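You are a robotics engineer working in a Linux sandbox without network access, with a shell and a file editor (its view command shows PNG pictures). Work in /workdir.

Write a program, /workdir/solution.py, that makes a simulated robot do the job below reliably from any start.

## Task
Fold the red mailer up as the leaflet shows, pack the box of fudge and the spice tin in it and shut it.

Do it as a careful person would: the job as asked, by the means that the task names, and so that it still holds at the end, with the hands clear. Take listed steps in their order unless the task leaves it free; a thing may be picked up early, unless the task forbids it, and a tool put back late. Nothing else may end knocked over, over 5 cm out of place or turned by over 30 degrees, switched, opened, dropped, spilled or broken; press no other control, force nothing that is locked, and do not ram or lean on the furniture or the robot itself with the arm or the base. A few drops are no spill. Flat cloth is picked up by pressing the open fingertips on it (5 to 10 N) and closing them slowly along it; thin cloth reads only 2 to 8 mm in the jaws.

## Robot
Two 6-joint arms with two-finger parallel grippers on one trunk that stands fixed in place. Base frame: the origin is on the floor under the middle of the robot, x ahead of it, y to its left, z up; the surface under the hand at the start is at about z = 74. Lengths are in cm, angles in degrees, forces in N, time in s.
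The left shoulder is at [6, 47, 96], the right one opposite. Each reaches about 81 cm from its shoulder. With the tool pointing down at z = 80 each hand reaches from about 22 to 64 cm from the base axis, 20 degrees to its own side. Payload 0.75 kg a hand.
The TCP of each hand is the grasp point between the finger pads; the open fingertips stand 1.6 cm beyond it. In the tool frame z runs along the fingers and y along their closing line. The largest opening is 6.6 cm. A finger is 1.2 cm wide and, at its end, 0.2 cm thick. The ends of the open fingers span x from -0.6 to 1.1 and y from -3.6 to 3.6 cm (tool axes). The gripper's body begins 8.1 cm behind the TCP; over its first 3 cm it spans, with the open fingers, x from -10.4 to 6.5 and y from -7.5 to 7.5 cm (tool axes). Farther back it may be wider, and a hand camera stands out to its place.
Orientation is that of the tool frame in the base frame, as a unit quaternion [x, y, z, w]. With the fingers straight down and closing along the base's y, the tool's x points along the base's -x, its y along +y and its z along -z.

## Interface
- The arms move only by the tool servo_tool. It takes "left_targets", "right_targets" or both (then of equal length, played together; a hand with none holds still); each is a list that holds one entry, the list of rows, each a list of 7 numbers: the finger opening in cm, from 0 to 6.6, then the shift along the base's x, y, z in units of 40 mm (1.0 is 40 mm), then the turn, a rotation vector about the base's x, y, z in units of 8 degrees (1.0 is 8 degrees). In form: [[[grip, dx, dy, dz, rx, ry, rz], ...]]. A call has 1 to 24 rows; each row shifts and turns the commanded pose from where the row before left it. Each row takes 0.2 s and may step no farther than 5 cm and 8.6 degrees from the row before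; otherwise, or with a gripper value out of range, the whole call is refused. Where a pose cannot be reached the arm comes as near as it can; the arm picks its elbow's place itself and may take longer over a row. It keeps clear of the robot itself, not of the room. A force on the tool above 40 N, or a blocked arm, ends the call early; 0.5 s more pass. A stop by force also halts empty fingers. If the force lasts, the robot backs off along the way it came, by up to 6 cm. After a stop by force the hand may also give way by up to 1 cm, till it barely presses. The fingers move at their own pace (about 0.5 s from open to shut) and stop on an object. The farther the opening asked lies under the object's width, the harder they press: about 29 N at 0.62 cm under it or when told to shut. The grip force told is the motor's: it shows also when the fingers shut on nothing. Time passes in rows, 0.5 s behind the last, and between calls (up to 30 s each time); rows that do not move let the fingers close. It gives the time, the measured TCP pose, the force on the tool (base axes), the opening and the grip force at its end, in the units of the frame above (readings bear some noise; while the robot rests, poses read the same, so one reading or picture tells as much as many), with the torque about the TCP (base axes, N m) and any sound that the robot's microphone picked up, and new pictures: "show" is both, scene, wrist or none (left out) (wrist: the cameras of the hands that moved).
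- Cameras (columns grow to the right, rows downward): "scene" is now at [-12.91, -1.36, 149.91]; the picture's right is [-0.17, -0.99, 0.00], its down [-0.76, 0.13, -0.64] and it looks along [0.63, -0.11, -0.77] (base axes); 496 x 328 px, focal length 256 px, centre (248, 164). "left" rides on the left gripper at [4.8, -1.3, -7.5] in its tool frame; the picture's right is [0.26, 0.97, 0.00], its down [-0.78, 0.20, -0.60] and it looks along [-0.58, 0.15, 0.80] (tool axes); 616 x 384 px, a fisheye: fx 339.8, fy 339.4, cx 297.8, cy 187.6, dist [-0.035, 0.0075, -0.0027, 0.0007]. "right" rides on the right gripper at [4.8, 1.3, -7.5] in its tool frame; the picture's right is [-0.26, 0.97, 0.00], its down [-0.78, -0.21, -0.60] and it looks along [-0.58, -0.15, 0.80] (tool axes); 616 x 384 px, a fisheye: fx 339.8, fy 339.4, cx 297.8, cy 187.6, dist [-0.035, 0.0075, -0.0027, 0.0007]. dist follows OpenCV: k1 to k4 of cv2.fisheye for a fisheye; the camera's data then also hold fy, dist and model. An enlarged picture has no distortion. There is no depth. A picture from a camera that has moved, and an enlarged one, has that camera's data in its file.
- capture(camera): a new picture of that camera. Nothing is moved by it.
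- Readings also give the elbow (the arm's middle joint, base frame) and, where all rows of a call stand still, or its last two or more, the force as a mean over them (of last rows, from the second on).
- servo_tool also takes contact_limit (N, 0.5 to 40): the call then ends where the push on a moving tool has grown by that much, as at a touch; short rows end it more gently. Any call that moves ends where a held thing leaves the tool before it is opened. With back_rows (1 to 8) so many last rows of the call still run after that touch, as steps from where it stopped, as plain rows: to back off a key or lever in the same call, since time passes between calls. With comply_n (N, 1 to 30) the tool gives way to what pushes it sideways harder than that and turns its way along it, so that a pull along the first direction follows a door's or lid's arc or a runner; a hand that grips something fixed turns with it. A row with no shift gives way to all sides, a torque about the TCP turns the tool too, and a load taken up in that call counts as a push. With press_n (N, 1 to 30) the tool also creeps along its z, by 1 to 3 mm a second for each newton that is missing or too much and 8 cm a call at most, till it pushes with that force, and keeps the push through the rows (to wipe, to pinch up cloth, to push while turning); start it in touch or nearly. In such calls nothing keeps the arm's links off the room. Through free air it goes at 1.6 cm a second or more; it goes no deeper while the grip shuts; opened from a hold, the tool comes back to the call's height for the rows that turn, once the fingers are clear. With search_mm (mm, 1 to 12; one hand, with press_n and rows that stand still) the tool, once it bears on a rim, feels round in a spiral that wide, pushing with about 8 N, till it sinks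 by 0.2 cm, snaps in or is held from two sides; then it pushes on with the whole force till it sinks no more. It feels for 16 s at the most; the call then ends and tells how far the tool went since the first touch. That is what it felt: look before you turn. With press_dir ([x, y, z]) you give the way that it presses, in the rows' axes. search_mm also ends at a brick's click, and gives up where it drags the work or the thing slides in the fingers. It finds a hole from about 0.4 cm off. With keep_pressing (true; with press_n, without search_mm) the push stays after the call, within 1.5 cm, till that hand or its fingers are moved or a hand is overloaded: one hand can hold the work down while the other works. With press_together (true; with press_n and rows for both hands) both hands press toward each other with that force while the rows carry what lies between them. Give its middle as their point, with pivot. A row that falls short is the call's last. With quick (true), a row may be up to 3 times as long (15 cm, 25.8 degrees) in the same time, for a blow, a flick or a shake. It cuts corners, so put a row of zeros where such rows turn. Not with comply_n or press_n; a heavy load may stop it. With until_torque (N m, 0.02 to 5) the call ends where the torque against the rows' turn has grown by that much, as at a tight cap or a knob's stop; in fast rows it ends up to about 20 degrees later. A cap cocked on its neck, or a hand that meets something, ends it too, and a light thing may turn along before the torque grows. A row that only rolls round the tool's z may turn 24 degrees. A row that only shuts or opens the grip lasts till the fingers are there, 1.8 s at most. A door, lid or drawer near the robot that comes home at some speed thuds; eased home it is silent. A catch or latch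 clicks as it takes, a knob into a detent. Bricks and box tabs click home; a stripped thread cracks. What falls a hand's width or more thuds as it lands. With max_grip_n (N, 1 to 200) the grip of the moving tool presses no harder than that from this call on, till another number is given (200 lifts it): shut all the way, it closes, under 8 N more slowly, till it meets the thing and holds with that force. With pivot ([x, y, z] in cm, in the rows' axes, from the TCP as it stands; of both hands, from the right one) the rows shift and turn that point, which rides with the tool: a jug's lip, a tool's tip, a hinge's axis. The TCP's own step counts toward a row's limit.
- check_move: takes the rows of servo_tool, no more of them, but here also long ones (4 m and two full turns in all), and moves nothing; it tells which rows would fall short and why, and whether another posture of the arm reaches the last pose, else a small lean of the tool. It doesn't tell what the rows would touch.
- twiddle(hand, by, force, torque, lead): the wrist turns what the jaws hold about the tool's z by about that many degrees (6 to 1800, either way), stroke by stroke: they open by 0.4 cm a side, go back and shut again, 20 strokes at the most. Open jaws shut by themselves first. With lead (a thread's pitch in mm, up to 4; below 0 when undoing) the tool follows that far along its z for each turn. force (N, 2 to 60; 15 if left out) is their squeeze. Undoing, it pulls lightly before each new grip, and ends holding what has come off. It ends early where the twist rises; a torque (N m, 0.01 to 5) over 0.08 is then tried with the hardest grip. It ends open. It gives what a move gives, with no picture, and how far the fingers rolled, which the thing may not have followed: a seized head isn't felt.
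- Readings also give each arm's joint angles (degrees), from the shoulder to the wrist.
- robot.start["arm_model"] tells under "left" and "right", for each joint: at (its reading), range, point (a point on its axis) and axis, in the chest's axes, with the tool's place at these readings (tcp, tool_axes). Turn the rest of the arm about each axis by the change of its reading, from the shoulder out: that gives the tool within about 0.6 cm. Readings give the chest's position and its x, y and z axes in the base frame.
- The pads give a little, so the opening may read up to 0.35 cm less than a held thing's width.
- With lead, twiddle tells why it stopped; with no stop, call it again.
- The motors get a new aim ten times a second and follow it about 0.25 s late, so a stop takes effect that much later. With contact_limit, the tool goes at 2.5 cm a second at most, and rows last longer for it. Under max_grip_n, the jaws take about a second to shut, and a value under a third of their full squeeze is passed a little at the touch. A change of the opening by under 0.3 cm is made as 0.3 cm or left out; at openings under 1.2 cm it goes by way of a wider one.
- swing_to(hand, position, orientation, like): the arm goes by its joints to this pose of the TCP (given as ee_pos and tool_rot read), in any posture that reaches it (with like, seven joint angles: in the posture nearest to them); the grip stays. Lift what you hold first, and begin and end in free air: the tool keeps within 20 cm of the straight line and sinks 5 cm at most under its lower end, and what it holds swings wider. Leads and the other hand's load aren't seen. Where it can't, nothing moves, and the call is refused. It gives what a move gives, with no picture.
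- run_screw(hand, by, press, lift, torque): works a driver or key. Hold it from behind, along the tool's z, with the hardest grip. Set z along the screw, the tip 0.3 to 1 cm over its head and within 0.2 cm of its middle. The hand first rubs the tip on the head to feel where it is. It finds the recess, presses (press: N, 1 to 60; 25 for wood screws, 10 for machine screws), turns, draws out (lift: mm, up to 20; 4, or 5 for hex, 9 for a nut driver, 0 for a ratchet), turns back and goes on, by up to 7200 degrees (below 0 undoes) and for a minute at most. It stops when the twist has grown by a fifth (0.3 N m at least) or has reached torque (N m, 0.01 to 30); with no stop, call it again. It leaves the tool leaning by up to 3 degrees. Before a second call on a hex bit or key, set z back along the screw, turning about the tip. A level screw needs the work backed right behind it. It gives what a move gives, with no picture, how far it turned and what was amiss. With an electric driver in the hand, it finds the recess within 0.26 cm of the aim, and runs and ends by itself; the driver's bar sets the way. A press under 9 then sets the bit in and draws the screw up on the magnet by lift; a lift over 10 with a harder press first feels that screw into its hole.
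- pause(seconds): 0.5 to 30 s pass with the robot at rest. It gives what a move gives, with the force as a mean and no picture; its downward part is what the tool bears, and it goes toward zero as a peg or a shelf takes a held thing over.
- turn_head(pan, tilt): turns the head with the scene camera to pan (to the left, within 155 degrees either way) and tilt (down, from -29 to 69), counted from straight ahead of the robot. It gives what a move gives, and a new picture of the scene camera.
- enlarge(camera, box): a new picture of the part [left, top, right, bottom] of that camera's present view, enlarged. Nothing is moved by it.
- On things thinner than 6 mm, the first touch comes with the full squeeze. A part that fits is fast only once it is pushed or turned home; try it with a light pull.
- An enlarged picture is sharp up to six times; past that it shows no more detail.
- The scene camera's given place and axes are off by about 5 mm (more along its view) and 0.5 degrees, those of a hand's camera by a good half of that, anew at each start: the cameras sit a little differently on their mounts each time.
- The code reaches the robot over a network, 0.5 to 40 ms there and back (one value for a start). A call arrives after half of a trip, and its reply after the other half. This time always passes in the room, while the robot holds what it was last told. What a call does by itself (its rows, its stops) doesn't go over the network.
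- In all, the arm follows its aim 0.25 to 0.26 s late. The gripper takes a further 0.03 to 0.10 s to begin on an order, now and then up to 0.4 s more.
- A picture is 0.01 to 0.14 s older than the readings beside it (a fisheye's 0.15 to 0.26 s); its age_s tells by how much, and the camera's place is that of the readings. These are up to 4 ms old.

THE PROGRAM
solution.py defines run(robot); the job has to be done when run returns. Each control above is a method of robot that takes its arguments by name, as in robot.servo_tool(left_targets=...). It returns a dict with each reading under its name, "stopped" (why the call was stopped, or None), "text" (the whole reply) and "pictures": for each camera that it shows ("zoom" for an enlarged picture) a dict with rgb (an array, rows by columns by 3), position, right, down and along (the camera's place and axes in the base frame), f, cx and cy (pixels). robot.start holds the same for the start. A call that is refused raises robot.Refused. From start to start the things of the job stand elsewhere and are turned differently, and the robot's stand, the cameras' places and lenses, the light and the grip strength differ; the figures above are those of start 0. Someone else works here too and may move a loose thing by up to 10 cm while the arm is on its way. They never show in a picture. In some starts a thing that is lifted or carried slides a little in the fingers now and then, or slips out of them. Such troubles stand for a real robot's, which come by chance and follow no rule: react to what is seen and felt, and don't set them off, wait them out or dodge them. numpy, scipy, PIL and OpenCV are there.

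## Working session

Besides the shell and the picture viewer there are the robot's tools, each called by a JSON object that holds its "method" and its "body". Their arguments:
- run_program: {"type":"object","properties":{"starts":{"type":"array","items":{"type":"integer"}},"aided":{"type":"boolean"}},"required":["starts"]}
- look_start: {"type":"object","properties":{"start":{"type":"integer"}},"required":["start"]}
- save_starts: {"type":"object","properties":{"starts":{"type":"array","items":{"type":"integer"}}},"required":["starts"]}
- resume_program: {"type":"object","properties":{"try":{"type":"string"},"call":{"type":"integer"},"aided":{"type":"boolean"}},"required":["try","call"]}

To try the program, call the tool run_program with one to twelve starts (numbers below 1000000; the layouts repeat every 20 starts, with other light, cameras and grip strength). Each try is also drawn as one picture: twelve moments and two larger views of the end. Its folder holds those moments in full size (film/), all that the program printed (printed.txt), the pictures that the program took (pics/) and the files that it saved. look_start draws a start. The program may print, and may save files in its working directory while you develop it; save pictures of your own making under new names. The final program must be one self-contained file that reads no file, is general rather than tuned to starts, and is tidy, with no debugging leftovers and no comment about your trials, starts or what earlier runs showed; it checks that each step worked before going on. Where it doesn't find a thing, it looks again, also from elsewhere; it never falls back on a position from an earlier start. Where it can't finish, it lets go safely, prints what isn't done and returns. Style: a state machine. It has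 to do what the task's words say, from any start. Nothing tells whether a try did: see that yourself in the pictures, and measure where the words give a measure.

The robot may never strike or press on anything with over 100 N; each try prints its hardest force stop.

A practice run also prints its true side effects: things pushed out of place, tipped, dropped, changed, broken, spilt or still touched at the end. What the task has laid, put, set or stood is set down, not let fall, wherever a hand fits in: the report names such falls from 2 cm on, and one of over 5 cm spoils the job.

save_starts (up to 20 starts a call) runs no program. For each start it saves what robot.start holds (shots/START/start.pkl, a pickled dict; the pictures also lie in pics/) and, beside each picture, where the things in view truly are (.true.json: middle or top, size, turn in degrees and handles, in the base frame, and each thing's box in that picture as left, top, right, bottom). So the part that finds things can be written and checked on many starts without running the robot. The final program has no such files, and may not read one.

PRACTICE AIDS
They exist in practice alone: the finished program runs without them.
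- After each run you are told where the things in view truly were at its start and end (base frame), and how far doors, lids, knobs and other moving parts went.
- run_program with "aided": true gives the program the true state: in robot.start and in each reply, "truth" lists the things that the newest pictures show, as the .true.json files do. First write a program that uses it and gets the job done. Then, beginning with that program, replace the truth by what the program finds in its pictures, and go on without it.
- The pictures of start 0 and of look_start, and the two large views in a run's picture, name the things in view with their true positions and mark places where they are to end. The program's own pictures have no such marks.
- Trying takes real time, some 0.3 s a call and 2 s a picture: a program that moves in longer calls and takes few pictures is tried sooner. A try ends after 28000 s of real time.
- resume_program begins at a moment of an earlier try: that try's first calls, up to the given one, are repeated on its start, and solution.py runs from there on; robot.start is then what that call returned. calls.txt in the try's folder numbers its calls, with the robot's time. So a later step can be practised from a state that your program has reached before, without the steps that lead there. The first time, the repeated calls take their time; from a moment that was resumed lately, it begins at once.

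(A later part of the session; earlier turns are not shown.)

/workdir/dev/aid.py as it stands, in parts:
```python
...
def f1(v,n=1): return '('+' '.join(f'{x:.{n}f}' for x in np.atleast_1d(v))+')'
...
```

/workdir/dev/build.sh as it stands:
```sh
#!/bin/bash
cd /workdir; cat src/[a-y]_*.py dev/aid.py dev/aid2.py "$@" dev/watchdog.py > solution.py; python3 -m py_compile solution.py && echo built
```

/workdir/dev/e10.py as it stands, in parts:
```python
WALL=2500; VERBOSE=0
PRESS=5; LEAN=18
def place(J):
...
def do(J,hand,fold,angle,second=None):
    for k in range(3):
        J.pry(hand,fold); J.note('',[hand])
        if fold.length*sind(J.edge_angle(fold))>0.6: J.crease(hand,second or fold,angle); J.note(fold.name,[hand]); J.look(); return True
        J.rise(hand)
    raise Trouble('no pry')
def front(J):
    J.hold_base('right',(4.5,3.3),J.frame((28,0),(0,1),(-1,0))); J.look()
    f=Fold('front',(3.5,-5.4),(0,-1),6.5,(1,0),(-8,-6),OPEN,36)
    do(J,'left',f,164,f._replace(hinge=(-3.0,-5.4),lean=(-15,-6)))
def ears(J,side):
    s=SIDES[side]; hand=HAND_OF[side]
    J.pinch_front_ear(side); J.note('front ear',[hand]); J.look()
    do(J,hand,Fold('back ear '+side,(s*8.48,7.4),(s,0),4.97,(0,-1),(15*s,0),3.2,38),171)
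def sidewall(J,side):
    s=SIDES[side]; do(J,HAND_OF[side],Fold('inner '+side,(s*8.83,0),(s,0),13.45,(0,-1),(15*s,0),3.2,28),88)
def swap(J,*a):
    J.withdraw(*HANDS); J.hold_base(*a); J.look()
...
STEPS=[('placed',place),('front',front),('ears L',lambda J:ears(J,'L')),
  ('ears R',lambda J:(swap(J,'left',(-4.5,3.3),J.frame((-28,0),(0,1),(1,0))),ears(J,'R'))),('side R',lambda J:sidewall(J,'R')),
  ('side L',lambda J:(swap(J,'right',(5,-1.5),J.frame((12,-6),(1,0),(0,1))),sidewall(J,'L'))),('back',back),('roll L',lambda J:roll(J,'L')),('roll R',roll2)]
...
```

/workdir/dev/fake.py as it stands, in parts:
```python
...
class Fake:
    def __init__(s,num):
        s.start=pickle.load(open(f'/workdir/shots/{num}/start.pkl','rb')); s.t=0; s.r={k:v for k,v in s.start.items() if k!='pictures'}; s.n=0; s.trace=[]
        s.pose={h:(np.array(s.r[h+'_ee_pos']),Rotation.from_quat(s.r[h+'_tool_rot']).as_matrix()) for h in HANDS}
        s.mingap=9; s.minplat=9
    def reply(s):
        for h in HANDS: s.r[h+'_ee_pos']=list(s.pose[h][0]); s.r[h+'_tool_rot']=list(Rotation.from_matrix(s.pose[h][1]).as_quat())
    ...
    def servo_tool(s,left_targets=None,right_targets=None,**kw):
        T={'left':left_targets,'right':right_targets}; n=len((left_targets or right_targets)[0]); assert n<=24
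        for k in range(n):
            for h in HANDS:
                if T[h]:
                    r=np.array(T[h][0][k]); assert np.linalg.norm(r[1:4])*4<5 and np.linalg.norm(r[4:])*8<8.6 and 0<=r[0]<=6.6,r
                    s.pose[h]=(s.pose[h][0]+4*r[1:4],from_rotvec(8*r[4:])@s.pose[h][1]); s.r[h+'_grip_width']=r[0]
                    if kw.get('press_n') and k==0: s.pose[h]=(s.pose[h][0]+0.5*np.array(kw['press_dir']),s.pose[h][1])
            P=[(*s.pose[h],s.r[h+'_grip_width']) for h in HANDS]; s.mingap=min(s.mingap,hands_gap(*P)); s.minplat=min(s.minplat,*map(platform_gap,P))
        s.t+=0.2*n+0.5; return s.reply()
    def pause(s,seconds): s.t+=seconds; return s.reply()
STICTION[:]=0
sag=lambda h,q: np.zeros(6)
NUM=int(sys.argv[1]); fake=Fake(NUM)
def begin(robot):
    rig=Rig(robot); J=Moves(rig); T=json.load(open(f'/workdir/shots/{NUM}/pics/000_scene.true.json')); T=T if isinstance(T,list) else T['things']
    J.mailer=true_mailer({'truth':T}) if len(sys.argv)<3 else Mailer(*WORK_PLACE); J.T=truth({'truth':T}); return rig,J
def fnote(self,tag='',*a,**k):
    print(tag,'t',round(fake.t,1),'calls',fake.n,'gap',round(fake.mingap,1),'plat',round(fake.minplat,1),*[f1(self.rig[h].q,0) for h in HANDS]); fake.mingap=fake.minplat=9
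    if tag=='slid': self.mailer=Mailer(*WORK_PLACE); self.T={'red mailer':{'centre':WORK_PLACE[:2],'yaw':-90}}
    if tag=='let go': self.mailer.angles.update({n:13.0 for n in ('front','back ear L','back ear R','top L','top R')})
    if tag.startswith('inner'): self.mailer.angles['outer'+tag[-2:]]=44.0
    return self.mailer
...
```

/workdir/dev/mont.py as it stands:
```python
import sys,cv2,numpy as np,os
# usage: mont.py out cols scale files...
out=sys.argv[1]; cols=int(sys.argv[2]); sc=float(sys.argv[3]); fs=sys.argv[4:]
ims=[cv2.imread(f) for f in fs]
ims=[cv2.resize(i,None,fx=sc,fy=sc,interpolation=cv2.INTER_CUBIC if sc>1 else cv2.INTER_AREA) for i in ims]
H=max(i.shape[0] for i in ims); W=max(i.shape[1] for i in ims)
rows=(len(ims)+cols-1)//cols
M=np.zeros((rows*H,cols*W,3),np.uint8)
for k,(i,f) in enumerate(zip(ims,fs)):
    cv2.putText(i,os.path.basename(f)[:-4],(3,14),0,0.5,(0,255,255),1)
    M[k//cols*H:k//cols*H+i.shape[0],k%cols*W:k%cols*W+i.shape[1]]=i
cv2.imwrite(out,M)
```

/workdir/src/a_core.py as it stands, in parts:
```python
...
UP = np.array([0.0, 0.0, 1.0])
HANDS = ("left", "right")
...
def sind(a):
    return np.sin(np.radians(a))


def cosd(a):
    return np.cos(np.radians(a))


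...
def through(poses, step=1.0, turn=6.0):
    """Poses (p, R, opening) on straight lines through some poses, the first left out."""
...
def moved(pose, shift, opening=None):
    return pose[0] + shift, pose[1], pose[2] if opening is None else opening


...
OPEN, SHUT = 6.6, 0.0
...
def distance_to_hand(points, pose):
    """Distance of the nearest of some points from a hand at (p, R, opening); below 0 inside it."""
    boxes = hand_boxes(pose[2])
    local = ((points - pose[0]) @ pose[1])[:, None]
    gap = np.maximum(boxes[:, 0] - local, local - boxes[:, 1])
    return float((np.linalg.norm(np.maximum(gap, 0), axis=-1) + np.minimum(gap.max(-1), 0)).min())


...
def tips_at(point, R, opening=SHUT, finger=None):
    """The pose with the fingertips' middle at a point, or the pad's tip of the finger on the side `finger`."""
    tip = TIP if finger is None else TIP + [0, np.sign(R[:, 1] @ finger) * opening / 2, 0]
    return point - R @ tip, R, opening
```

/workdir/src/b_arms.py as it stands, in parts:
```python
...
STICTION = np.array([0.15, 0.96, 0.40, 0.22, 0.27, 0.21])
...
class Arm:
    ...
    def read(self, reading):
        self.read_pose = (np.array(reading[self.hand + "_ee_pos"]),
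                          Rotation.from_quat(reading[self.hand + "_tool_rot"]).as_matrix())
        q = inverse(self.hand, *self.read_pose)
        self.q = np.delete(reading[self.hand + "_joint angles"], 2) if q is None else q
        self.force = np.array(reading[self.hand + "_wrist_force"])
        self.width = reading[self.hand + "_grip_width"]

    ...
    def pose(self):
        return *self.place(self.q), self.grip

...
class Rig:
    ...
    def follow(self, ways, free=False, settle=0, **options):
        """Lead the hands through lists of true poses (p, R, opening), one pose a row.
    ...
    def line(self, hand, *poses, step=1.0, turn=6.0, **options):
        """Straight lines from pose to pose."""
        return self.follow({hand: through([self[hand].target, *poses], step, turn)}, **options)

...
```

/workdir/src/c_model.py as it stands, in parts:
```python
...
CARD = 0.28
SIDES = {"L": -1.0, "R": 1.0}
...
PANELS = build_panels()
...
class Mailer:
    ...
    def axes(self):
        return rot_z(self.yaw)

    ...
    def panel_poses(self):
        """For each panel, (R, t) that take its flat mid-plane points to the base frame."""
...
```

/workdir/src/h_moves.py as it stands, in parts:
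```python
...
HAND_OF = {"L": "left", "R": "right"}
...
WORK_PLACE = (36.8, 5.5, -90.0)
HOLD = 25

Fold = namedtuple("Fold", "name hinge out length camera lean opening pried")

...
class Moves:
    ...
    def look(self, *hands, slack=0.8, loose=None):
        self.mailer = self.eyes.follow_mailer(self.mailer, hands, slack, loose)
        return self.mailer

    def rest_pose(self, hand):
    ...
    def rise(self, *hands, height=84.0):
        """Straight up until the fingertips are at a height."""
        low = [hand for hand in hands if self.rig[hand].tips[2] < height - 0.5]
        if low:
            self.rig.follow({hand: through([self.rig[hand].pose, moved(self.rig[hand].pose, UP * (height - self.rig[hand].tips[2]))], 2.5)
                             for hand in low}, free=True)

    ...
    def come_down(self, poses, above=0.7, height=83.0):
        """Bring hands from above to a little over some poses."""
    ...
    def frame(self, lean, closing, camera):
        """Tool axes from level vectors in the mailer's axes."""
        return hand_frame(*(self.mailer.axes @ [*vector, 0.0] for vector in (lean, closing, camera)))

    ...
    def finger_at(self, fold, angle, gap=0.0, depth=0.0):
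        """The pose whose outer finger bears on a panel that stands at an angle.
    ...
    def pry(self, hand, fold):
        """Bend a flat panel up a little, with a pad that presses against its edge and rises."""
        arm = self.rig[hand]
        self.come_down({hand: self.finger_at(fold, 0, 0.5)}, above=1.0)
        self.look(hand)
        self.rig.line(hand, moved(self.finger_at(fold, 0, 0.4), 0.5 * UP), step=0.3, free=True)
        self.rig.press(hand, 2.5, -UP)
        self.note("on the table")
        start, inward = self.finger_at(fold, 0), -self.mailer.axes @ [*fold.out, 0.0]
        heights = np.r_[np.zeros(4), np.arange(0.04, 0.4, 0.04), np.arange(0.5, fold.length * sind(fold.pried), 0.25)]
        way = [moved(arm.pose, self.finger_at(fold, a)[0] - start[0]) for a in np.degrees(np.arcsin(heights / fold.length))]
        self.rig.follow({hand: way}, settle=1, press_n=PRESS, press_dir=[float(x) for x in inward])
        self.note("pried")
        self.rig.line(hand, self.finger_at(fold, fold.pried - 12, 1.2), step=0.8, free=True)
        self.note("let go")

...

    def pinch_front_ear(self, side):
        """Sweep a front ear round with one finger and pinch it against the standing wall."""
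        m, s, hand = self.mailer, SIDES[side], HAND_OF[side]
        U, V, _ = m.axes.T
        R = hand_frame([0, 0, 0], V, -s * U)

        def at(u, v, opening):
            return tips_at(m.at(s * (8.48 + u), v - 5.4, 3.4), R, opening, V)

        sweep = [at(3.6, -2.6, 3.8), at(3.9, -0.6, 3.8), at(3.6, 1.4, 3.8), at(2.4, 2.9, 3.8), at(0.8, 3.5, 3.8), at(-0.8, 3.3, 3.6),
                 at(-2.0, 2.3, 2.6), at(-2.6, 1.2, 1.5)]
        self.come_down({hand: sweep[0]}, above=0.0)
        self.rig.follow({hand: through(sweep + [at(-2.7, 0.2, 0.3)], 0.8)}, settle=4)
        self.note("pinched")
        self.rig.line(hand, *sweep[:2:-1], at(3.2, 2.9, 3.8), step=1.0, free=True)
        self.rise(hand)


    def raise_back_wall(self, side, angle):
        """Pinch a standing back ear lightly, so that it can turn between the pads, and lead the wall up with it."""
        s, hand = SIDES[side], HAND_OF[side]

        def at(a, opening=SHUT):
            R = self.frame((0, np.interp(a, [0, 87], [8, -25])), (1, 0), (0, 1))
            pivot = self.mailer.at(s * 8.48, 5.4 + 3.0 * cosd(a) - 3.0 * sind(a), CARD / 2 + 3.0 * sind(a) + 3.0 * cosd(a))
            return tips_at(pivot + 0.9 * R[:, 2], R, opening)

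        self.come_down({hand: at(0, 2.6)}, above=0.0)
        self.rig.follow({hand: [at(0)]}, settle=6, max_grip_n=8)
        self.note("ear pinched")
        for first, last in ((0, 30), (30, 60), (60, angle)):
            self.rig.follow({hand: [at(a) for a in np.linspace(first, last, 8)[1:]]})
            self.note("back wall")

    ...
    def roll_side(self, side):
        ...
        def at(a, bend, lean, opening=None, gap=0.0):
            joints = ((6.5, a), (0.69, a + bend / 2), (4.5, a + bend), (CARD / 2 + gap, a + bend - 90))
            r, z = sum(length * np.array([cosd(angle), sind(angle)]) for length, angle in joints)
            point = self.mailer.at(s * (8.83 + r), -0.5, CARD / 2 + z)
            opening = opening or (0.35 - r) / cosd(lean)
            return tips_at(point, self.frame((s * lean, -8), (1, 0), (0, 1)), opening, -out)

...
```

```bash
cd /workdir && python3 - <<'E'
s=open('src/h_moves.py').read()
s=s.replace("""            return tips_at(point, self.frame((s * lean, -8), (1, 0), (0, 1)), opening, -out)""","""            twist = np.interp(a + bend, [60, 100, 160], [35, 15, 0])
            return tips_at(point, self.frame((s * lean, -8), (s * cosd(twist), -sind(twist)), (0, 1)), opening, -out)""")
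open('src/h_moves.py','w').write(s)
E
dev/build.sh dev/e10.py && python3 dev/fake.py 13 2>&1 | grep -v -e '^ t ' -e '^let go t' -e ^lifted -e ^under| cut -c1-150 | tail -n +34
```

```text
built
released t 254.1 calls 113 gap 2.0 plat 5.0 (54 18 102 -27 48 -110) (60 48 77 -21 48 -107)
behind the side wall t 259.0 calls 116 gap 6.5 plat 5.0 (28 9 134 31 24 -144) (60 48 77 -21 48 -107)
upright t 262.1 calls 117 gap 8.9 plat 5.0 (41 12 118 15 33 -136) (60 48 77 -21 48 -107)
over t 263.8 calls 118 gap 5.6 plat 5.0 (44 17 112 13 33 -141) (60 48 77 -21 48 -107)
over t 265.9 calls 119 gap 4.0 plat 5.0 (46 23 110 14 29 -147) (60 48 77 -21 48 -107)
down t 268.0 calls 120 gap 3.2 plat 5.0 (48 28 106 2 32 -134) (60 48 77 -21 48 -107)
down t 269.9 calls 121 gap 1.5 plat 5.0 (51 32 101 -9 42 -122) (60 48 77 -21 48 -107)
deep t 271.0 calls 122 gap 1.6 plat 5.0 (51 33 102 -9 41 -122) (60 48 77 -21 48 -107)
rolled t 272.9 calls 123 gap 2.0 plat 5.0 (51 33 102 -9 41 -122) (60 48 77 -21 48 -107)
held t 275.8 calls 124 gap 2.0 plat 5.0 (51 33 102 -10 40 -122) (60 48 77 -21 48 -107)
released t 279.2 calls 126 gap 2.0 plat 5.0 (51 33 102 -10 40 -122) (60 35 72 -17 65 -114)
behind the side wall t 284.1 calls 129 gap 6.5 plat 5.1 (51 33 102 -10 40 -122) (44 18 120 18 25 -115)
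upright t 287.2 calls 130 gap 8.7 plat 5.1 (51 33 102 -10 40 -122) (52 24 98 7 39 -118)
over t 288.9 calls 131 gap 5.6 plat 5.1 (51 33 102 -10 40 -122) (54 30 90 6 40 -125)
over t 291.0 calls 132 gap 4.0 plat 5.1 (51 33 102 -10 40 -122) (55 36 87 6 38 -130)
down t 293.1 calls 133 gap 2.4 plat 5.1 (51 33 102 -10 40 -122) (57 41 81 -1 44 -123)
down t 295.0 calls 134 gap 1.5 plat 5.1 (51 33 102 -10 40 -122) (59 46 73 -8 57 -117)
deep t 296.1 calls 135 gap 1.6 plat 5.1 (51 33 102 -10 40 -122) (58 46 74 -8 55 -117)
rolled t 298.0 calls 136 gap 2.0 plat 5.1 (51 33 102 -10 40 -122) (58 46 74 -8 55 -117)
```

{"method": "run_program", "body": {"starts": [13,20], "aided": true}}

```text
start 13: the program ran to its end; ended at 241 s after 181 calls; force stops 0; side effects: gift mailer is still touched; picture: runs/019_start13/film.png
truly, at the start (base frame, cm): red mailer middle [33.2, 8.8, 74.1], turned -50.0 degrees; box of fudge middle [48.3, -19.3, 74.9], turned 10.0 degrees; red mailer inside top [33.5, 9.1, 74.3], turned -50.0 degrees; spice tin middle [59.1, -10.1, 74.9], turned -24.0 degrees; red mailer left back ear middle [32.8, 22.6, 74.1], turned to 0.0 degrees (shut 90.0, open 0.0); red mailer back wall middle [39.9, 14.4, 74.1], turned to -0.0 degrees (shut 90.0, open 0.0); red mailer left lid wing middle [40.0, 27.5, 74.1], turned to 0.0 degrees (shut 90.0, open 0.0); red mailer lid middle [46.4, 19.8, 74.1], turned to -0.0 degrees (shut 90.0, open 0.0); red mailer left outer wall middle [25.5, 18.2, 74.1], turned to -0.0 degrees (shut 90.0, open 0.0); red mailer right front ear middle [33.5, -5.0, 74.1], turned to -0.0 degrees (shut 90.0, open 0.0); red mailer left wall top middle [23.2, 20.9, 74.1], turned to 0.0 degrees (shut 90.0, open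 0.0); red mailer tuck flap middle [52.6, 24.9, 74.1], turned to -0.0 degrees (shut 90.0, open 0.0); red mailer left inner wall middle [20.9, 23.6, 74.1], turned to 0.0 degrees (shut 90.0, open 0.0); red mailer right back ear middle [46.7, 5.9, 74.1], turned to 0.0 degrees (shut 90.0, open 0.0); red mailer right wall top middle [43.2, -3.2, 74.1], turned to 0.0 degrees (shut 90.0, open 0.0); red mailer right inner wall middle [45.4, -6.0, 74.1], turned to 0.0 degrees (shut 90.0, open 0.0)
truly, at the end (base frame, cm): red mailer middle [38.3, 4.3, 74.1], turned -90.0 degrees; box of fudge middle [48.6, -19.4, 74.9], turned 9.0 degrees; red mailer inside top [38.7, 4.3, 74.3], turned -90.0 degrees; spice tin middle [60.1, -10.8, 74.9], turned -24.0 degrees; red mailer left back ear middle [46.8, 12.8, 76.5], turned to 91.4 degrees (shut 90.0, open 0.0); red mailer left outer wall middle [38.2, 16.4, 74.2], turned to 0.5 degrees (shut 90.0, open 0.0); red mailer back wall middle [47.0, 4.4, 74.1], turned to 0.0 degrees (shut 90.0, open 0.0); red mailer left wall top middle [38.2, 20.0, 74.2], turned to -0.0 degrees (shut 90.0, open 0.0); red mailer right back ear middle [46.9, -6.5, 74.2], turned to -0.0 degrees (shut 90.0, open 0.0); red mailer left front ear middle [31.4, 15.0, 77.0], turned to -21.2 degrees (shut 90.0, open 0.0); red mailer front wall middle [32.3, 4.3, 77.3], turned to 79.4 degrees (shut 90.0, open 0.0); red mailer right outer wall middle [38.4, -7.8, 74.2], turned to 0.0 degrees (shut 90.0, open 0.0); red mailer right wall top middle [38.4, -11.4, 74.2], turned to 0.8 degrees (shut 90.0, open 0.0); red mailer left inner wall middle [38.2, 23.5, 74.2], turned to 0.0 degrees (shut 90.0, open 0.0); red mailer left lid wing middle [55.4, 14.6, 74.2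], turned to 0.4 degrees (shut 90.0, open 0.0); red mailer right inner wall middle [38.5, -14.9, 74.2], turned to 0.2 degrees (shut 90.0, open 0.0)
truly, parts that move: red mailer left back ear turns from 90 (shut) to 0 (open) degrees: 0 at the start, 0 to 172 on the way, 91.4 at the end; red mailer back wall turns from 90 (shut) to 0 (open) degrees: -0 at the start, -0 to -0 on the way, 0 at the end; red mailer left lid wing turns from 90 (shut) to 0 (open) degrees: 0 at the start, 0 to 0.4 on the way, 0.4 at the end; red mailer lid turns from 90 (shut) to 0 (open) degrees: -0 at the start, -0 to -0 on the way, -0 at the end; red mailer left outer wall turns from 90 (shut) to 0 (open) degrees: -0 at the start, -0 to 0.7 on the way, 0.5 at the end; red mailer right front ear turns from 90 (shut) to 0 (open) degrees: -0 at the start, -49 to 1 on the way, -7.3 at the end; red mailer left wall top turns from 90 (shut) to 0 (open) degrees: 0 at the start, -0.1 to 0 on the way, -0 at the end; red mailer tuck flap turns from 90 (shut) to 0 (open) degrees: -0 at the start, -0 to -0 on the way, 0 at the end

start 20: the program ran to its end; ended at 130 s after 92 calls; force stops 1, the hardest at 40 N; side effects: gift mailer is still touched; gift mailer front is still touched; picture: runs/019_start20/film.png
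truly, at the start (base frame, cm): red mailer middle [37.1, 13.8, 74.1], turned -60.0 degrees; box of fudge middle [46.4, -17.6, 74.9], turned 20.0 degrees; red mailer inside top [37.4, 14.0, 74.3], turned -60.0 degrees; spice tin middle [61.3, -19.2, 74.9], turned -130.0 degrees; red mailer front wall middle [29.6, 9.5, 74.1], turned to 0.0 degrees (shut 90.0, open 0.0); red mailer left front ear middle [24.3, 19.0, 74.1], turned to -0.0 degrees (shut 90.0, open 0.0); red mailer left outer wall middle [31.0, 24.3, 74.1], turned to -0.0 degrees (shut 90.0, open 0.0); red mailer left wall top middle [29.3, 27.4, 74.1], turned to 0.0 degrees (shut 90.0, open 0.0); red mailer back wall middle [44.6, 18.1, 74.1], turned to -0.0 degrees (shut 90.0, open 0.0); red mailer left back ear middle [39.0, 27.4, 74.1], turned to 0.0 degrees (shut 90.0, open 0.0); red mailer left inner wall middle [27.5, 30.4, 74.1], turned to 0.0 degrees (shut 90.0, open 0.0); red mailer right front ear middle [35.1, 0.1, 74.1], turned to -0.0 degrees (shut 90.0, open 0.0); red mailer right outer wall middle [43.1, 3.3, 74.1], turned to -0.0 degrees (shut 90.0, open 0.0); red mailer right back ear middle [49.9, 8.6, 74.1], turned to 0.0 degrees (shut 90.0, open 0.0); red mailer right wall top middle [44.9, 0.2, 74.1], turned to 0.0 degrees (shut 90.0, open 0.0); red mailer lid middle [51.9, 22.3, 74.1], turned to -0.0 degrees (shut 90.0, open 0.0)
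truly, at the end (base frame, cm): red mailer middle [37.0, 6.5, 74.1], turned -88.0 degrees; box of fudge middle [46.4, -17.6, 74.9], turned 20.0 degrees; red mailer inside top [37.4, 6.5, 74.3], turned -88.0 degrees; spice tin middle [61.3, -19.2, 74.9], turned -130.0 degrees; red mailer front wall middle [34.3, 6.4, 75.9], turned to 146.1 degrees (shut 90.0, open 0.0); red mailer back wall middle [45.7, 6.8, 74.2], turned to 0.0 degrees (shut 90.0, open 0.0); red mailer right back ear middle [45.9, -4.1, 74.2], turned to 0.4 degrees (shut 90.0, open 0.0); red mailer right outer wall middle [37.4, -5.6, 74.2], turned to 0.3 degrees (shut 90.0, open 0.0); red mailer right front ear middle [34.0, -4.2, 76.7], turned to -25.1 degrees (shut 90.0, open 0.0); red mailer left front ear middle [33.3, 17.1, 76.7], turned to -25.2 degrees (shut 90.0, open 0.0); red mailer left outer wall middle [36.6, 18.6, 74.2], turned to 0.2 degrees (shut 90.0, open 0.0); red mailer left back ear middle [45.2, 17.7, 74.2], turned to 0.1 degrees (shut 90.0, open 0.0); red mailer right wall top middle [37.5, -9.1, 74.2], turned to -0.0 degrees (shut 90.0, open 0.0); red mailer left wall top middle [36.5, 22.2, 74.2], turned to -0.1 degrees (shut 90.0, open 0.0); red mailer right lid wing middle [54.5, -3.0, 74.2], turned to 0.0 degrees (shut 90.0, open 0.0); red mailer lid middle [54.2, 7.1, 74.2], turned to -0.0 degrees (shut 90.0, open 0.0)
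truly, parts that move: red mailer front wall turns from 90 (shut) to 0 (open) degrees: 0 at the start, 0 to 146.1 on the way, 146.1 at the end; red mailer left front ear turns from 90 (shut) to 0 (open) degrees: -0 at the start, -25.2 to -0 on the way, -25.2 at the end; red mailer left outer wall turns from 90 (shut) to 0 (open) degrees: -0 at the start, -0 to 0.2 on the way, 0.2 at the end; red mailer left wall top turns from 90 (shut) to 0 (open) degrees: 0 at the start, -0.2 to 0 on the way, -0.1 at the end; red mailer back wall turns from 90 (shut) to 0 (open) degrees: -0 at the start, -0 to -0 on the way, 0 at the end; red mailer left back ear turns from 90 (shut) to 0 (open) degrees: 0 at the start, 0 to 0.1 on the way, 0.1 at the end; red mailer left inner wall turns from 90 (shut) to 0 (open) degrees: 0 at the start, 0 to 0.2 on the way, 0.1 at the end; red mailer right front ear turns from 90 (shut) to 0 (open) degrees: -0 at the start, -25.2 to -0 on the way, -25.1 at the end
```

```bash
cd /workdir && for s in 13 20; do sed -n '/MARK placed/,$p' runs/019_start$s/log.txt | grep -v -e '^   look' -e '^  File' -e '^    ' -e '^ t=[0-9.]*$' | cut -c1-200; done
```

```text
#### MARK placed t 61.9 call 37
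on the table t=75.5 | l (28.07 2.41 0.61) e(0.00 0.00 0.00) F(-2 4 9) g6.58 | r (40.43 1.99 0.46) e(0.07 0.07 -0.04) F(-4 -7 28) g0.00 || M=(37.4, 6.0, 74.1, -89.0, 0)
pried t=82.5 | l (30.39 2.86 3.72) e(0.00 0.00 0.00) F(-1 -0 -2) g6.56 | r (40.68 2.09 0.48) e(0.30 0.16 -0.03) F(-1 -4 30) g0.00 || M=(37.7, 6.2, 74.1, -89.0, 0) | front 3.2
let go t=84.1 | l (27.73 2.43 3.03) e(0.00 0.00 0.00) F(2 -4 -1) g6.56
on the table t=91.7 | l (28.00 2.93 0.59) e(0.00 0.00 0.00) F(-1 3 9) g6.58
pried t=98.7 | l (29.49 3.06 3.30) e(0.00 0.00 0.00) F(-8 3 -1) g6.60 || M=(37.8, 6.2, 74.1, -89.0, 0) | front 28.4
let go t=100.0 | l (29.25 2.86 3.70) e(0.00 0.00 0.00) F(3 -4 -1) g6.56 | front 9.3
under the edge t=104.5 | l (28.53 9.20 0.85) e(-0.16 -0.03 0.10) F(-3 3 1) g6.58
lifted t=107.7 | l (30.29 9.11 4.21) e(-1.23 -0.07 -0.54) F(-11 5 3) g6.60 | front 44.5
creased t=112.1 | l (39.45 9.20 3.06) e(-0.41 -0.39 1.01) F(-11 9 17) g6.60 | r (40.82 2.08 0.44) e(0.44 0.14 -0.08) F(-1 -2 27) g0.00 | front 153.4 | front ear L -49.0 | front ear R -49.0
front t=115.5 | l (33.32 9.52 9.95) e(0.00 0.00 0.00) F(0 0 -2) g6.56 | front 79.3 | front ear L -28.5 | front ear R -28.5
#### MARK front t 116.6 call 83
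pinched t=125.8 | l (31.36 12.10 3.15) e(-0.42 0.02 -0.25) F(2 -3 0) g0.35 || M=(37.8, 6.2, 74.2, -89.0, 0) | front 85.0 | front ear L -21.1
front ear t=129.8 | l (32.26 18.13 10.09) e(0.00 0.00 0.00) F(-0 0 -2) g3.89 || M=(37.8, 6.2, 74.1, -89.0, 0) | front 79.5
on the table t=138.5 | l (44.35 18.98 0.68) e(0.00 0.00 0.00) F(-1 1 10) g3.19
pried t=144.8 | l (44.61 17.75 3.26) e(0.00 0.00 0.00) F(-3 8 1) g3.29 || M=(37.9, 6.2, 74.1, -89.0, 0) | back ear L 30.0
let go t=146.2 | l (44.17 18.41 2.73) e(0.00 0.00 0.00) F(4 -2 -2) g3.19 | back ear L 9.8
under the edge t=149.2 | l (44.34 18.30 0.78) e(-0.03 0.06 -0.05) F(-2 2 2) g3.19
lifted t=152.4 | l (44.49 16.19 3.56) e(0.06 0.28 -0.06) F(-3 4 1) g3.22 | back ear L 53.8
creased t=157.0 | l (44.70 10.03 1.47) e(0.12 0.06 0.21) F(-3 3 3) g3.22 | back ear L 172.0
back ear L t=160.5 | l (44.41 14.95 10.00) e(0.00 0.00 0.00) F(-0 -0 -2) g3.19 | back ear L 91.5
#### MARK ears L t 161.7 call 120
pinched t=182.1 | l (41.50 10.17 0.72) e(0.14 -0.12 -0.02) F(-7 6 30) g0.00 | r (31.87 -0.73 3.35) e(0.03 -0.03 -0.05) F(2 5 -1) g0.24 || M=(38.0, 4.5, 74.1, -91.0, 0) | front 104.0 | front ear R -7.2
front ear t=186.0 | r (32.87 -6.84 9.78) e(0.00 0.00 0.00) F(-1 -0 -2) g3.83 || M=(38.3, 4.4, 74.1, -89.0, 0) | front 79.9
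on the table t=195.1 | r (45.26 -7.58 0.62) e(0.00 0.00 0.00) F(-3 -4 8) g3.24
pried t=201.5 | r (45.74 0.31 5.31) e(0.00 0.00 0.00) F(-6 -5 1) g3.23
let go t=204.5 | r (44.71 -7.80 0.63) e(0.00 0.00 0.00) F(3 4 1) g3.19
on the table t=212.4 | l (41.58 10.07 0.71) e(0.22 -0.21 -0.03) F(-5 7 27) g0.00 | r (45.44 -7.61 0.60) e(0.00 0.00 0.00) F(-6 -4 6) g3.24 || M=(38.3, 4.4, 74.1, -90.0, 0)
pried t=218.8 | r (45.78 0.24 5.20) e(0.00 0.00 0.00) F(-5 -5 0) g3.23
let go t=221.8 | r (44.73 -7.72 0.61) e(0.00 0.00 0.00) F(3 5 0) g3.19
on the table t=229.6 | r (45.25 -7.58 0.59) e(0.00 0.00 0.00) F(-5 -4 8) g3.28 || M=(38.3, 4.3, 74.1, -90.0, 0)
pried t=235.9 | r (45.72 -0.01 4.97) e(0.00 0.00 0.00) F(-4 -5 1) g3.23
let go t=238.9 | r (44.62 -7.79 0.60) e(0.00 0.00 0.00) F(3 5 1) g3.19
Traceback (most recent call last):
<run_path>.Trouble: no pry
#### MARK placed t 64.9 call 38
on the table t=78.0 | l (27.94 2.29 0.65) e(0.00 0.00 0.00) F(-1 3 8) g6.56 | r (40.76 2.00 0.50) e(0.10 0.14 -0.03) F(-4 -7 26) g0.00 || M=(36.5, 6.5, 74.1, -88.0, 0)
pried t=84.8 | l (32.40 2.28 4.57) e(0.00 0.00 0.00) F(0 1 -3) g6.56 | r (40.95 2.04 0.47) e(0.28 0.17 -0.06) F(-3 -4 27) g0.00 || M=(36.8, 6.5, 74.1, -88.0, 0)
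let go t=87.0 | l (27.58 2.40 2.79) e(0.00 0.00 0.00) F(2 -3 -1) g6.56
on the table t=94.1 | l (28.49 2.30 0.73) e(0.00 0.00 0.00) F(-2 4 4) g6.56
pried t=101.2 | l (31.22 2.35 4.31) e(0.00 0.00 0.00) F(0 1 -3) g6.56 || M=(36.9, 6.6, 74.1, -88.0, 0) | front 2.3
let go t=103.1 | l (27.94 2.45 2.91) e(0.00 0.00 0.00) F(2 -4 -2) g6.56
on the table t=110.3 | l (28.18 2.50 0.60) e(0.00 0.00 0.00) F(-1 2 6) g6.53
pried t=117.2 | l (29.85 2.51 3.63) e(0.00 0.00 0.00) F(-7 3 -2) g6.60 | r (41.10 2.04 0.49) e(0.43 0.17 -0.06) F(1 -2 23) g0.00 || M=(36.9, 6.6, 74.2, -88.0, 0) | front 31.3
let go t=118.5 | l (29.15 2.48 3.66) e(0.00 0.00 0.00) F(2 -3 -2) g6.56 || M=(36.9, 6.6, 74.1, -88.0, 0) | front 10.8
under the edge t=122.6 | l (28.90 8.71 0.87) e(0.01 -0.02 0.10) F(-2 2 0) g6.56
lifted t=125.7 | l (30.64 8.63 4.31) e(-1.19 -0.09 -0.50) F(-11 5 4) g6.60 | front 44.7
   [servo_tool t=129.8 rows=19] l tips=[39.53  8.74 77.62] F=[-0.3  1.   4.4] g=6.56 
Traceback (most recent call last):
<run_path>.Trouble: stopped in row 18 (right hand): the force on the tool passed its limit at 40 N (the readings are from after the stop); the commanded pose is now the measured one
```

View /workdir/runs/019_start13/film.png

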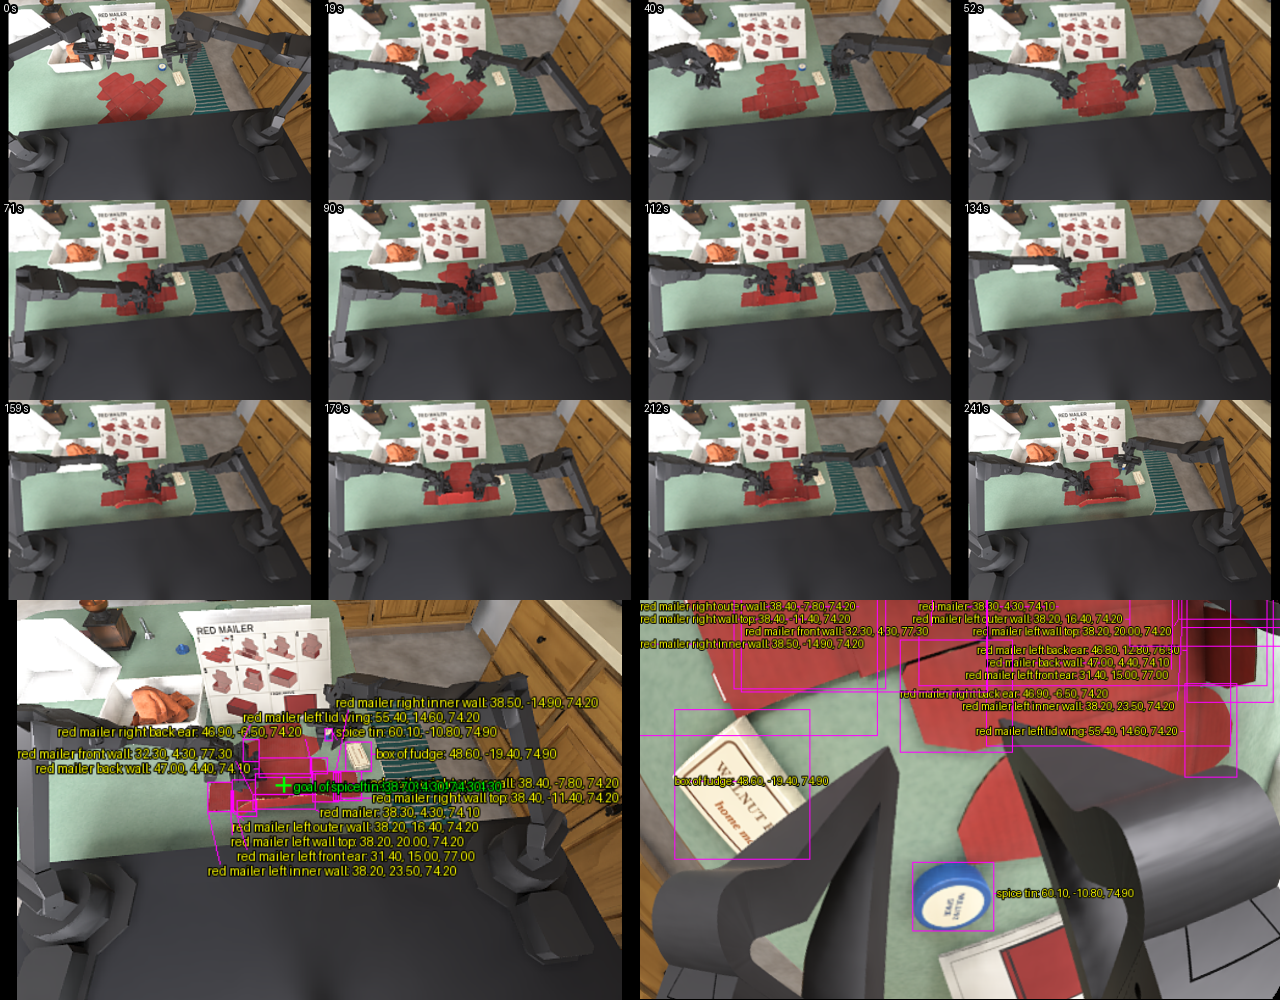

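```bash
cd /workdir && sed -n '/MARK ears L/,/pried t=201/p' runs/019_start13/log.txt | cut -c1-200; sed -n 119,140p runs/019_start13/calls.txt | cut -c1-120; ls runs/019_start13/pics | tail -32 | tr '\n' ' '
```

```text
#### MARK ears L t 161.7 call 120
   look () -> 37.30 4.98 -91.0 moved -0.07 -1.52 -1.8 n=[269] {} true [37.9, 4.7, 74.2] -91.0
pinched t=182.1 | l (41.50 10.17 0.72) e(0.14 -0.12 -0.02) F(-7 6 30) g0.00 | r (31.87 -0.73 3.35) e(0.03 -0.03 -0.05) F(2 5 -1) g0.24 || M=(38.0, 4.5, 74.1, -91.0, 0) | front 104.0 | front ear R -7.2
front ear t=186.0 | r (32.87 -6.84 9.78) e(0.00 0.00 0.00) F(-1 -0 -2) g3.83 || M=(38.3, 4.4, 74.1, -89.0, 0) | front 79.9
   look () -> 37.72 4.69 -89.2 moved 0.41 -0.29 1.8 n=[222] {} true [38.3, 4.4, 74.1] -89.0
   look ('right',) -> 37.72 4.69 -89.2 moved 0.00 -0.01 0.0 n=[236, 74] [-0.06  0.01  0.16 -0.06 -0.07 -0.12] {} true [38.3, 4.4, 74.1] -89.0
on the table t=195.1 | r (45.26 -7.58 0.62) e(0.00 0.00 0.00) F(-3 -4 8) g3.24
pried t=201.5 | r (45.74 0.31 5.31) e(0.00 0.00 0.00) F(-6 -5 1) g3.23
119 160.6 s enlarge
120 161.7 s pause
121 163.2 s servo_tool
122 166.6 s servo_tool
123 169.3 s servo_tool
124 170.5 s servo_tool
125 172.2 s servo_tool
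126 172.2 s enlarge
127 174.7 s servo_tool
128 176.0 s servo_tool
129 179.2 s servo_tool
130 182.1 s servo_tool
131 182.1 s enlarge
132 184.7 s servo_tool
133 186.0 s servo_tool
134 186.1 s enlarge
135 186.1 s capture
136 186.1 s enlarge
137 190.3 s servo_tool
138 191.7 s servo_tool
139 191.7 s enlarge
140 191.8 s capture
176_zoom.json 176_zoom.png 177_right.json 177_right.png 181_zoom.json 181_zoom.png 182_right.json 182_right.png 186_zoom.json 186_zoom.png 189_zoom.json 189_zoom.png 191_zoom.json 191_zoom.png 192_zoom.json 192_zoom.png 193_right.json 193_right.png 198_zoom.json 198_zoom.png 199_right.json 199_right.png 202_zoom.json 202_zoom.png 205_zoom.json 205_zoom.png 208_zoom.json 208_zoom.png 209_zoom.json 209_zoom.png 210_right.json 210_right.png 
```

```bash
cd /workdir && ls runs/019_start13/pics/*.png | sed 's/.*\///' | tr '\n' ' ' | cut -c400-; cd runs/019_start13/pics; python3 /workdir/dev/mont.py /tmp/m.png 2 1 $(ls *_zoom.png | awk -F_ '$1>=118 && $1<=165' | sed -n '2p;3p;4p;5p')
```

```text
6_zoom.png 067_left.png 072_zoom.png 073_left.png 077_zoom.png 081_zoom.png 083_zoom.png 084_zoom.png 085_left.png 089_zoom.png 091_zoom.png 094_zoom.png 097_zoom.png 098_left.png 099_zoom.png 107_zoom.png 110_zoom.png 111_left.png 112_zoom.png 116_zoom.png 117_left.png 120_zoom.png 124_zoom.png 126_zoom.png 127_zoom.png 128_left.png 132_zoom.png 134_zoom.png 136_zoom.png 140_zoom.png 141_left.png 142_zoom.png 150_zoom.png 156_zoom.png 159_zoom.png 160_right.png 161_zoom.png 165_zoom.png 166_right.png 169_zoom.png 173_zoom.png 175_zoom.png 176_zoom.png 177_right.png 181_zoom.png 182_right.png 186_zoom.png 189_zoom.png 191_zoom.png 192_zoom.png 193_right.png 198_zoom.png 199_right.png 202_zoom.png 205_zoom.png 208_zoom.png 209_zoom.png 210_right.png 
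```

View /tmp/m.png

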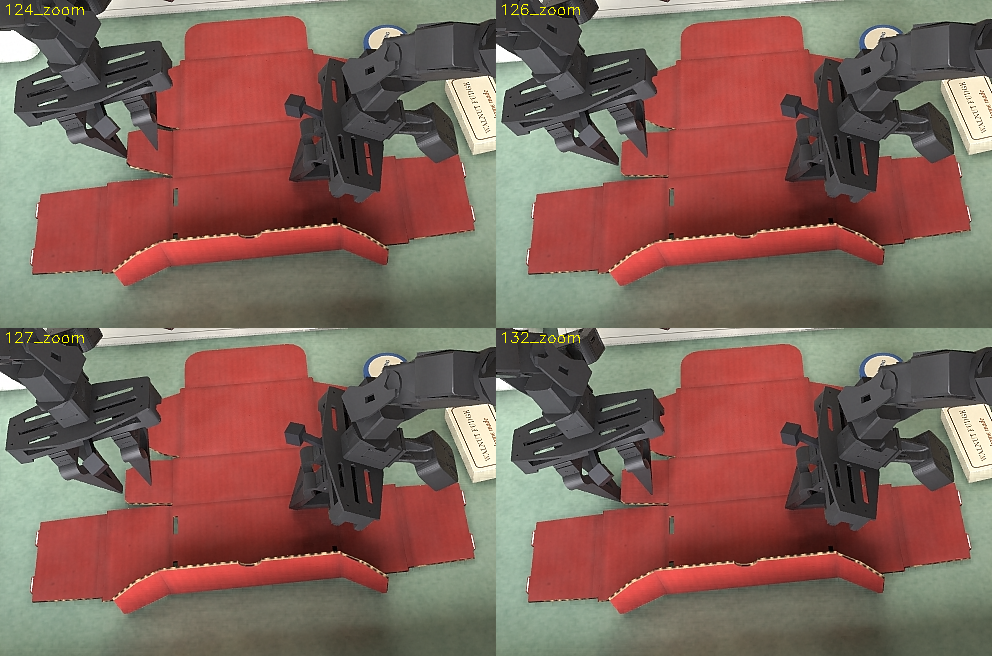

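```bash
cd /workdir/runs/019_start13/pics; python3 /workdir/dev/mont.py /tmp/m.png 2 1 142_zoom.png 150_zoom.png 156_zoom.png 165_zoom.png
```

```text
(no output)
```

View /tmp/m.png

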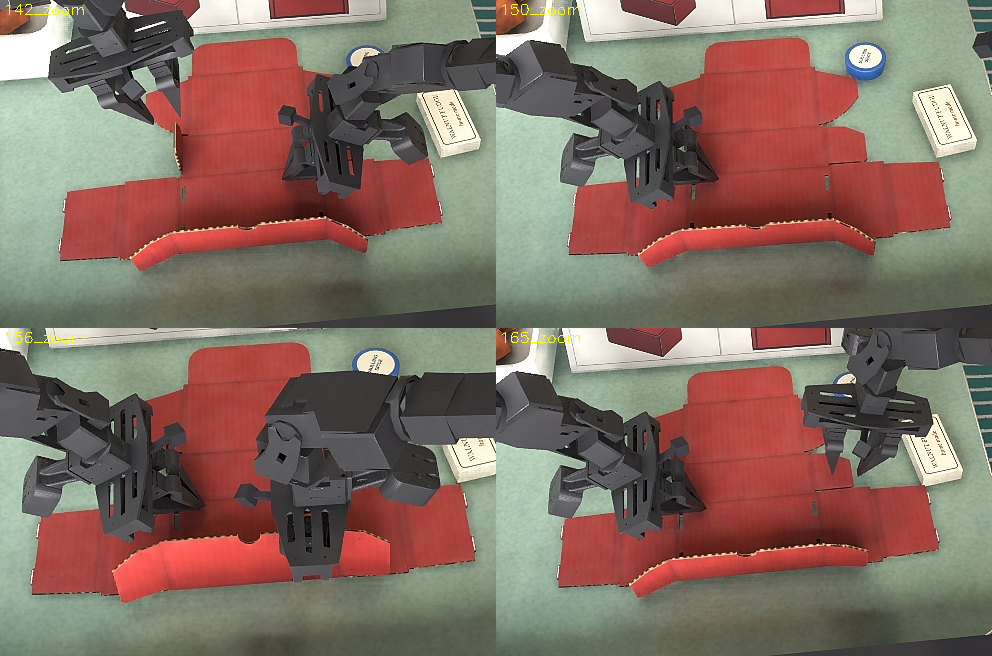

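```bash
cd /workdir && python3 - <<'E'
s=open('src/h_moves.py').read()
a=s.index("        self.rig.line(hand, moved(self.finger_at(fold, 0, 0.4)"); b=s.index('        self.note("pried")')
s=s[:a]+'''        self.rig.line(hand, moved(self.finger_at(fold, 0, 0.35), 0.5 * UP), step=0.3, free=True)
        self.rig.press(hand, 2.0, -UP)
        start, inward = self.finger_at(fold, 0), -self.mailer.axes @ [*fold.out, 0.0]
        press = {"press_n": fold.force, "press_dir": [float(x) for x in inward]}
        for _ in range(4):
            gap = (start[0] - arm.pose[0]) @ inward
            print(f"      gap {gap:.2f} height {arm.pose[0][2]-start[0][2]:.2f} F {f1(arm.force,0)}")
            if gap < 0.03:
                break
            self.rig.follow({hand: [moved(arm.pose, gap * inward + 0.02 * UP)]}, settle=5, **press)
        heights = np.r_[np.arange(0.08, 0.4, 0.08), np.arange(0.5, fold.length * sind(fold.pried), 0.25)]
        way = [moved(arm.pose, self.finger_at(fold, a)[0] - start[0]) for a in np.degrees(np.arcsin(heights / fold.length))]
        self.rig.follow({hand: way}, settle=1, **press)
'''+s[b:]
s=s.replace('"name hinge out length camera lean opening pried"','"name hinge out length camera lean opening pried force"').replace("HOLD = 25","HOLD = 21")
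a=s.index("    def pinch_front_ear"); b=s.index("    def raise_back_wall")
s=s[:a]+'''    def pinch_front_ear(self, side):
        """Sweep a front ear round with one finger and pinch it against the standing wall."""
        m, s, hand = self.mailer, SIDES[side], HAND_OF[side]
        wall = min(85.0, m.angles["front"] + 6)
        U, V, _ = m.axes.T
        up, inward = UP * sind(wall) - V * cosd(wall), V * sind(wall) + UP * cosd(wall)
        R = self.frame((0, wall - 90), (0, 1), (-s, 0))

        def at(out, ahead, opening=5.0):
            return tips_at(m.at(s * (8.48 + out), -5.4, CARD / 2) + 2.8 * up + ahead * inward, R, opening, V)

        sweep = [at(4.2, -3.6, 3.0), at(4.4, -1.2, 3.0), at(4.2, 0.6, 3.6), at(3.4, 2.2), at(1.9, 3.4), at(0.2, 3.7),
                 at(-1.4, 3.2), at(-2.5, 2.2, 3.4), at(-3.0, 1.2, 1.9)]
        self.come_down({hand: sweep[0]}, above=0.0)
        for part in (sweep[:3], sweep[2:5], sweep[4:7], sweep[6:]):
            self.rig.follow({hand: through(part, 0.8)})
            self.note("sweep")
        self.rig.line(hand, at(-3.0, 0.35, SHUT), step=0.5, settle=4)
        self.note("pinched")
        self.rig.line(hand, *sweep[:3:-1], at(3.2, 3.4), step=1.0, free=True)
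        self.rise(hand)

'''+s[b:]
open('src/h_moves.py','w').write(s)
s=open('dev/e10.py').read()
s=s.replace("(-8,-6),OPEN,36)","(-8,-4),OPEN,36,8)").replace("do(J,'left',f,164,f._replace(hinge=(-3.0,-5.4),lean=(-15,-6)))","do(J,'left',f,141,f._replace(hinge=(-3.0,-5.4),lean=(-15,-8)))")
s=s.replace("""    do(J,hand,Fold('back ear '+side,(s*8.48,7.4),(s,0),4.97,(0,-1),(15*s,0),3.2,38),171)""","""    f=Fold('back ear '+side,(s*8.48,7.4),(s,0),4.97,(0,-1),(5*s,0),3.2,38,6); do(J,hand,f,171,f._replace(lean=(15*s,0)))""")
s=s.replace("""do(J,HAND_OF[side],Fold('inner '+side,(s*8.83,0),(s,0),13.45,(0,-1),(15*s,0),3.2,28),88)""","""f=Fold('inner '+side,(s*8.83,0),(s,0),13.45,(0,-1),(5*s,0),3.2,28,5); do(J,HAND_OF[side],f,88,f._replace(lean=(15*s,0)))""")
s=s.replace("swap(J,'left',(-4.5,3.3)","swap(J,'left',(-4.5,1.2)").replace("PRESS=5; ","")
open('dev/e10.py','w').write(s)
s=open('dev/fake.py').read()
s=s.replace("s.minplat=min(s.minplat,*map(platform_gap,P))","""s.minplat=min(s.minplat,*map(platform_gap,P))
            if JOB:
                for n,(R,t) in JOB[0].mailer.panel_poses().items():
                    if R[2,2]<0.9:
                        for h,p in zip(HANDS,P):
                            d=distance_to_hand(GRID[n]@R.T+t,p)-CARD/2
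                            if d<0.6: s.near[h[0]+':'+n]=round(min(d,s.near.get(h[0]+':'+n,9)),1)""")
s=s.replace("s.mingap=9; s.minplat=9\n","s.mingap=9; s.minplat=9; s.near={}\n",1)
s=s.replace("STICTION[:]=0","""JOB=[]
def grid(o):
    o=np.array(o,'f4'); g=np.stack(np.meshgrid(*[np.linspace(a,b,2+int((b-a)/0.5)) for a,b in zip(o.min(0),o.max(0))]),-1).reshape(-1,2)
    return np.array([[*p,0] for p in g if cv2.pointPolygonTest(o,(float(p[0]),float(p[1])),True)>-0.01])
GRID={n:grid(p[3]) for n,p in PANELS.items()}
STICTION[:]=0""")
s=s.replace("return rig,J","JOB.append(J); return rig,J")
s=s.replace("for h in HANDS]); fake.mingap","for h in HANDS],fake.near or ''); fake.near={}; fake.mingap")
a=s.index("    if tag=='let go'"); b=s.index("    return self.mailer\nMoves.note")
s=s[:a]+"""    A=self.mailer.angles; L=sys._getframe(1).f_locals
    if tag=='let go': A[L['fold'].name.replace('inner','top')]=13.0
    if tag.startswith('inner'): A['outer'+tag[-2:]]=44.0
    if tag=='front': A['front']=74.0
    if tag.startswith('back ear'): A[tag]=91.0
    if tag=='front ear': A['front ear '+L['side']]=91.0
    if tag=='back wall': A['back']=L['last']
    if tag=='upright': A['outer '+L['side']]=90.0
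    if tag=='over': A['top '+L['side']]=A['inner '+L['side']]=L['hi']/2
    if tag=='down': A['top '+L['side']]=A['inner '+L['side']]=min(90,L['hi']/2+3)
    A.update(globals().get('FAKE_ANGLES',{}).get(tag,{}))
"""+s[b:]
open('dev/fake.py','w').write(s)
E
dev/build.sh dev/e10.py && python3 dev/fake.py 13 2>&1 | grep -v -e '^ t ' -e '^let go t' -e ^lifted -e ^under -e '^      gap' | sed 's/calls [0-9]* //' | cut -c1-200 | grep -e '{' -e Trouble -e 'gap [01]\.' -e 'plat [01]\.'
```

```text
built
```

```bash
cd /workdir && python3 dev/fake.py 13 2>&1 | tail -5
```

```text
  File "<string>", line 346, in call
  File "/workdir/dev/fake.py", line 28, in servo_tool
    s.t+=0.2*n+0.5; return s.reply()
         ~~~^~
TypeError: can't multiply sequence by non-int of type 'float'
```

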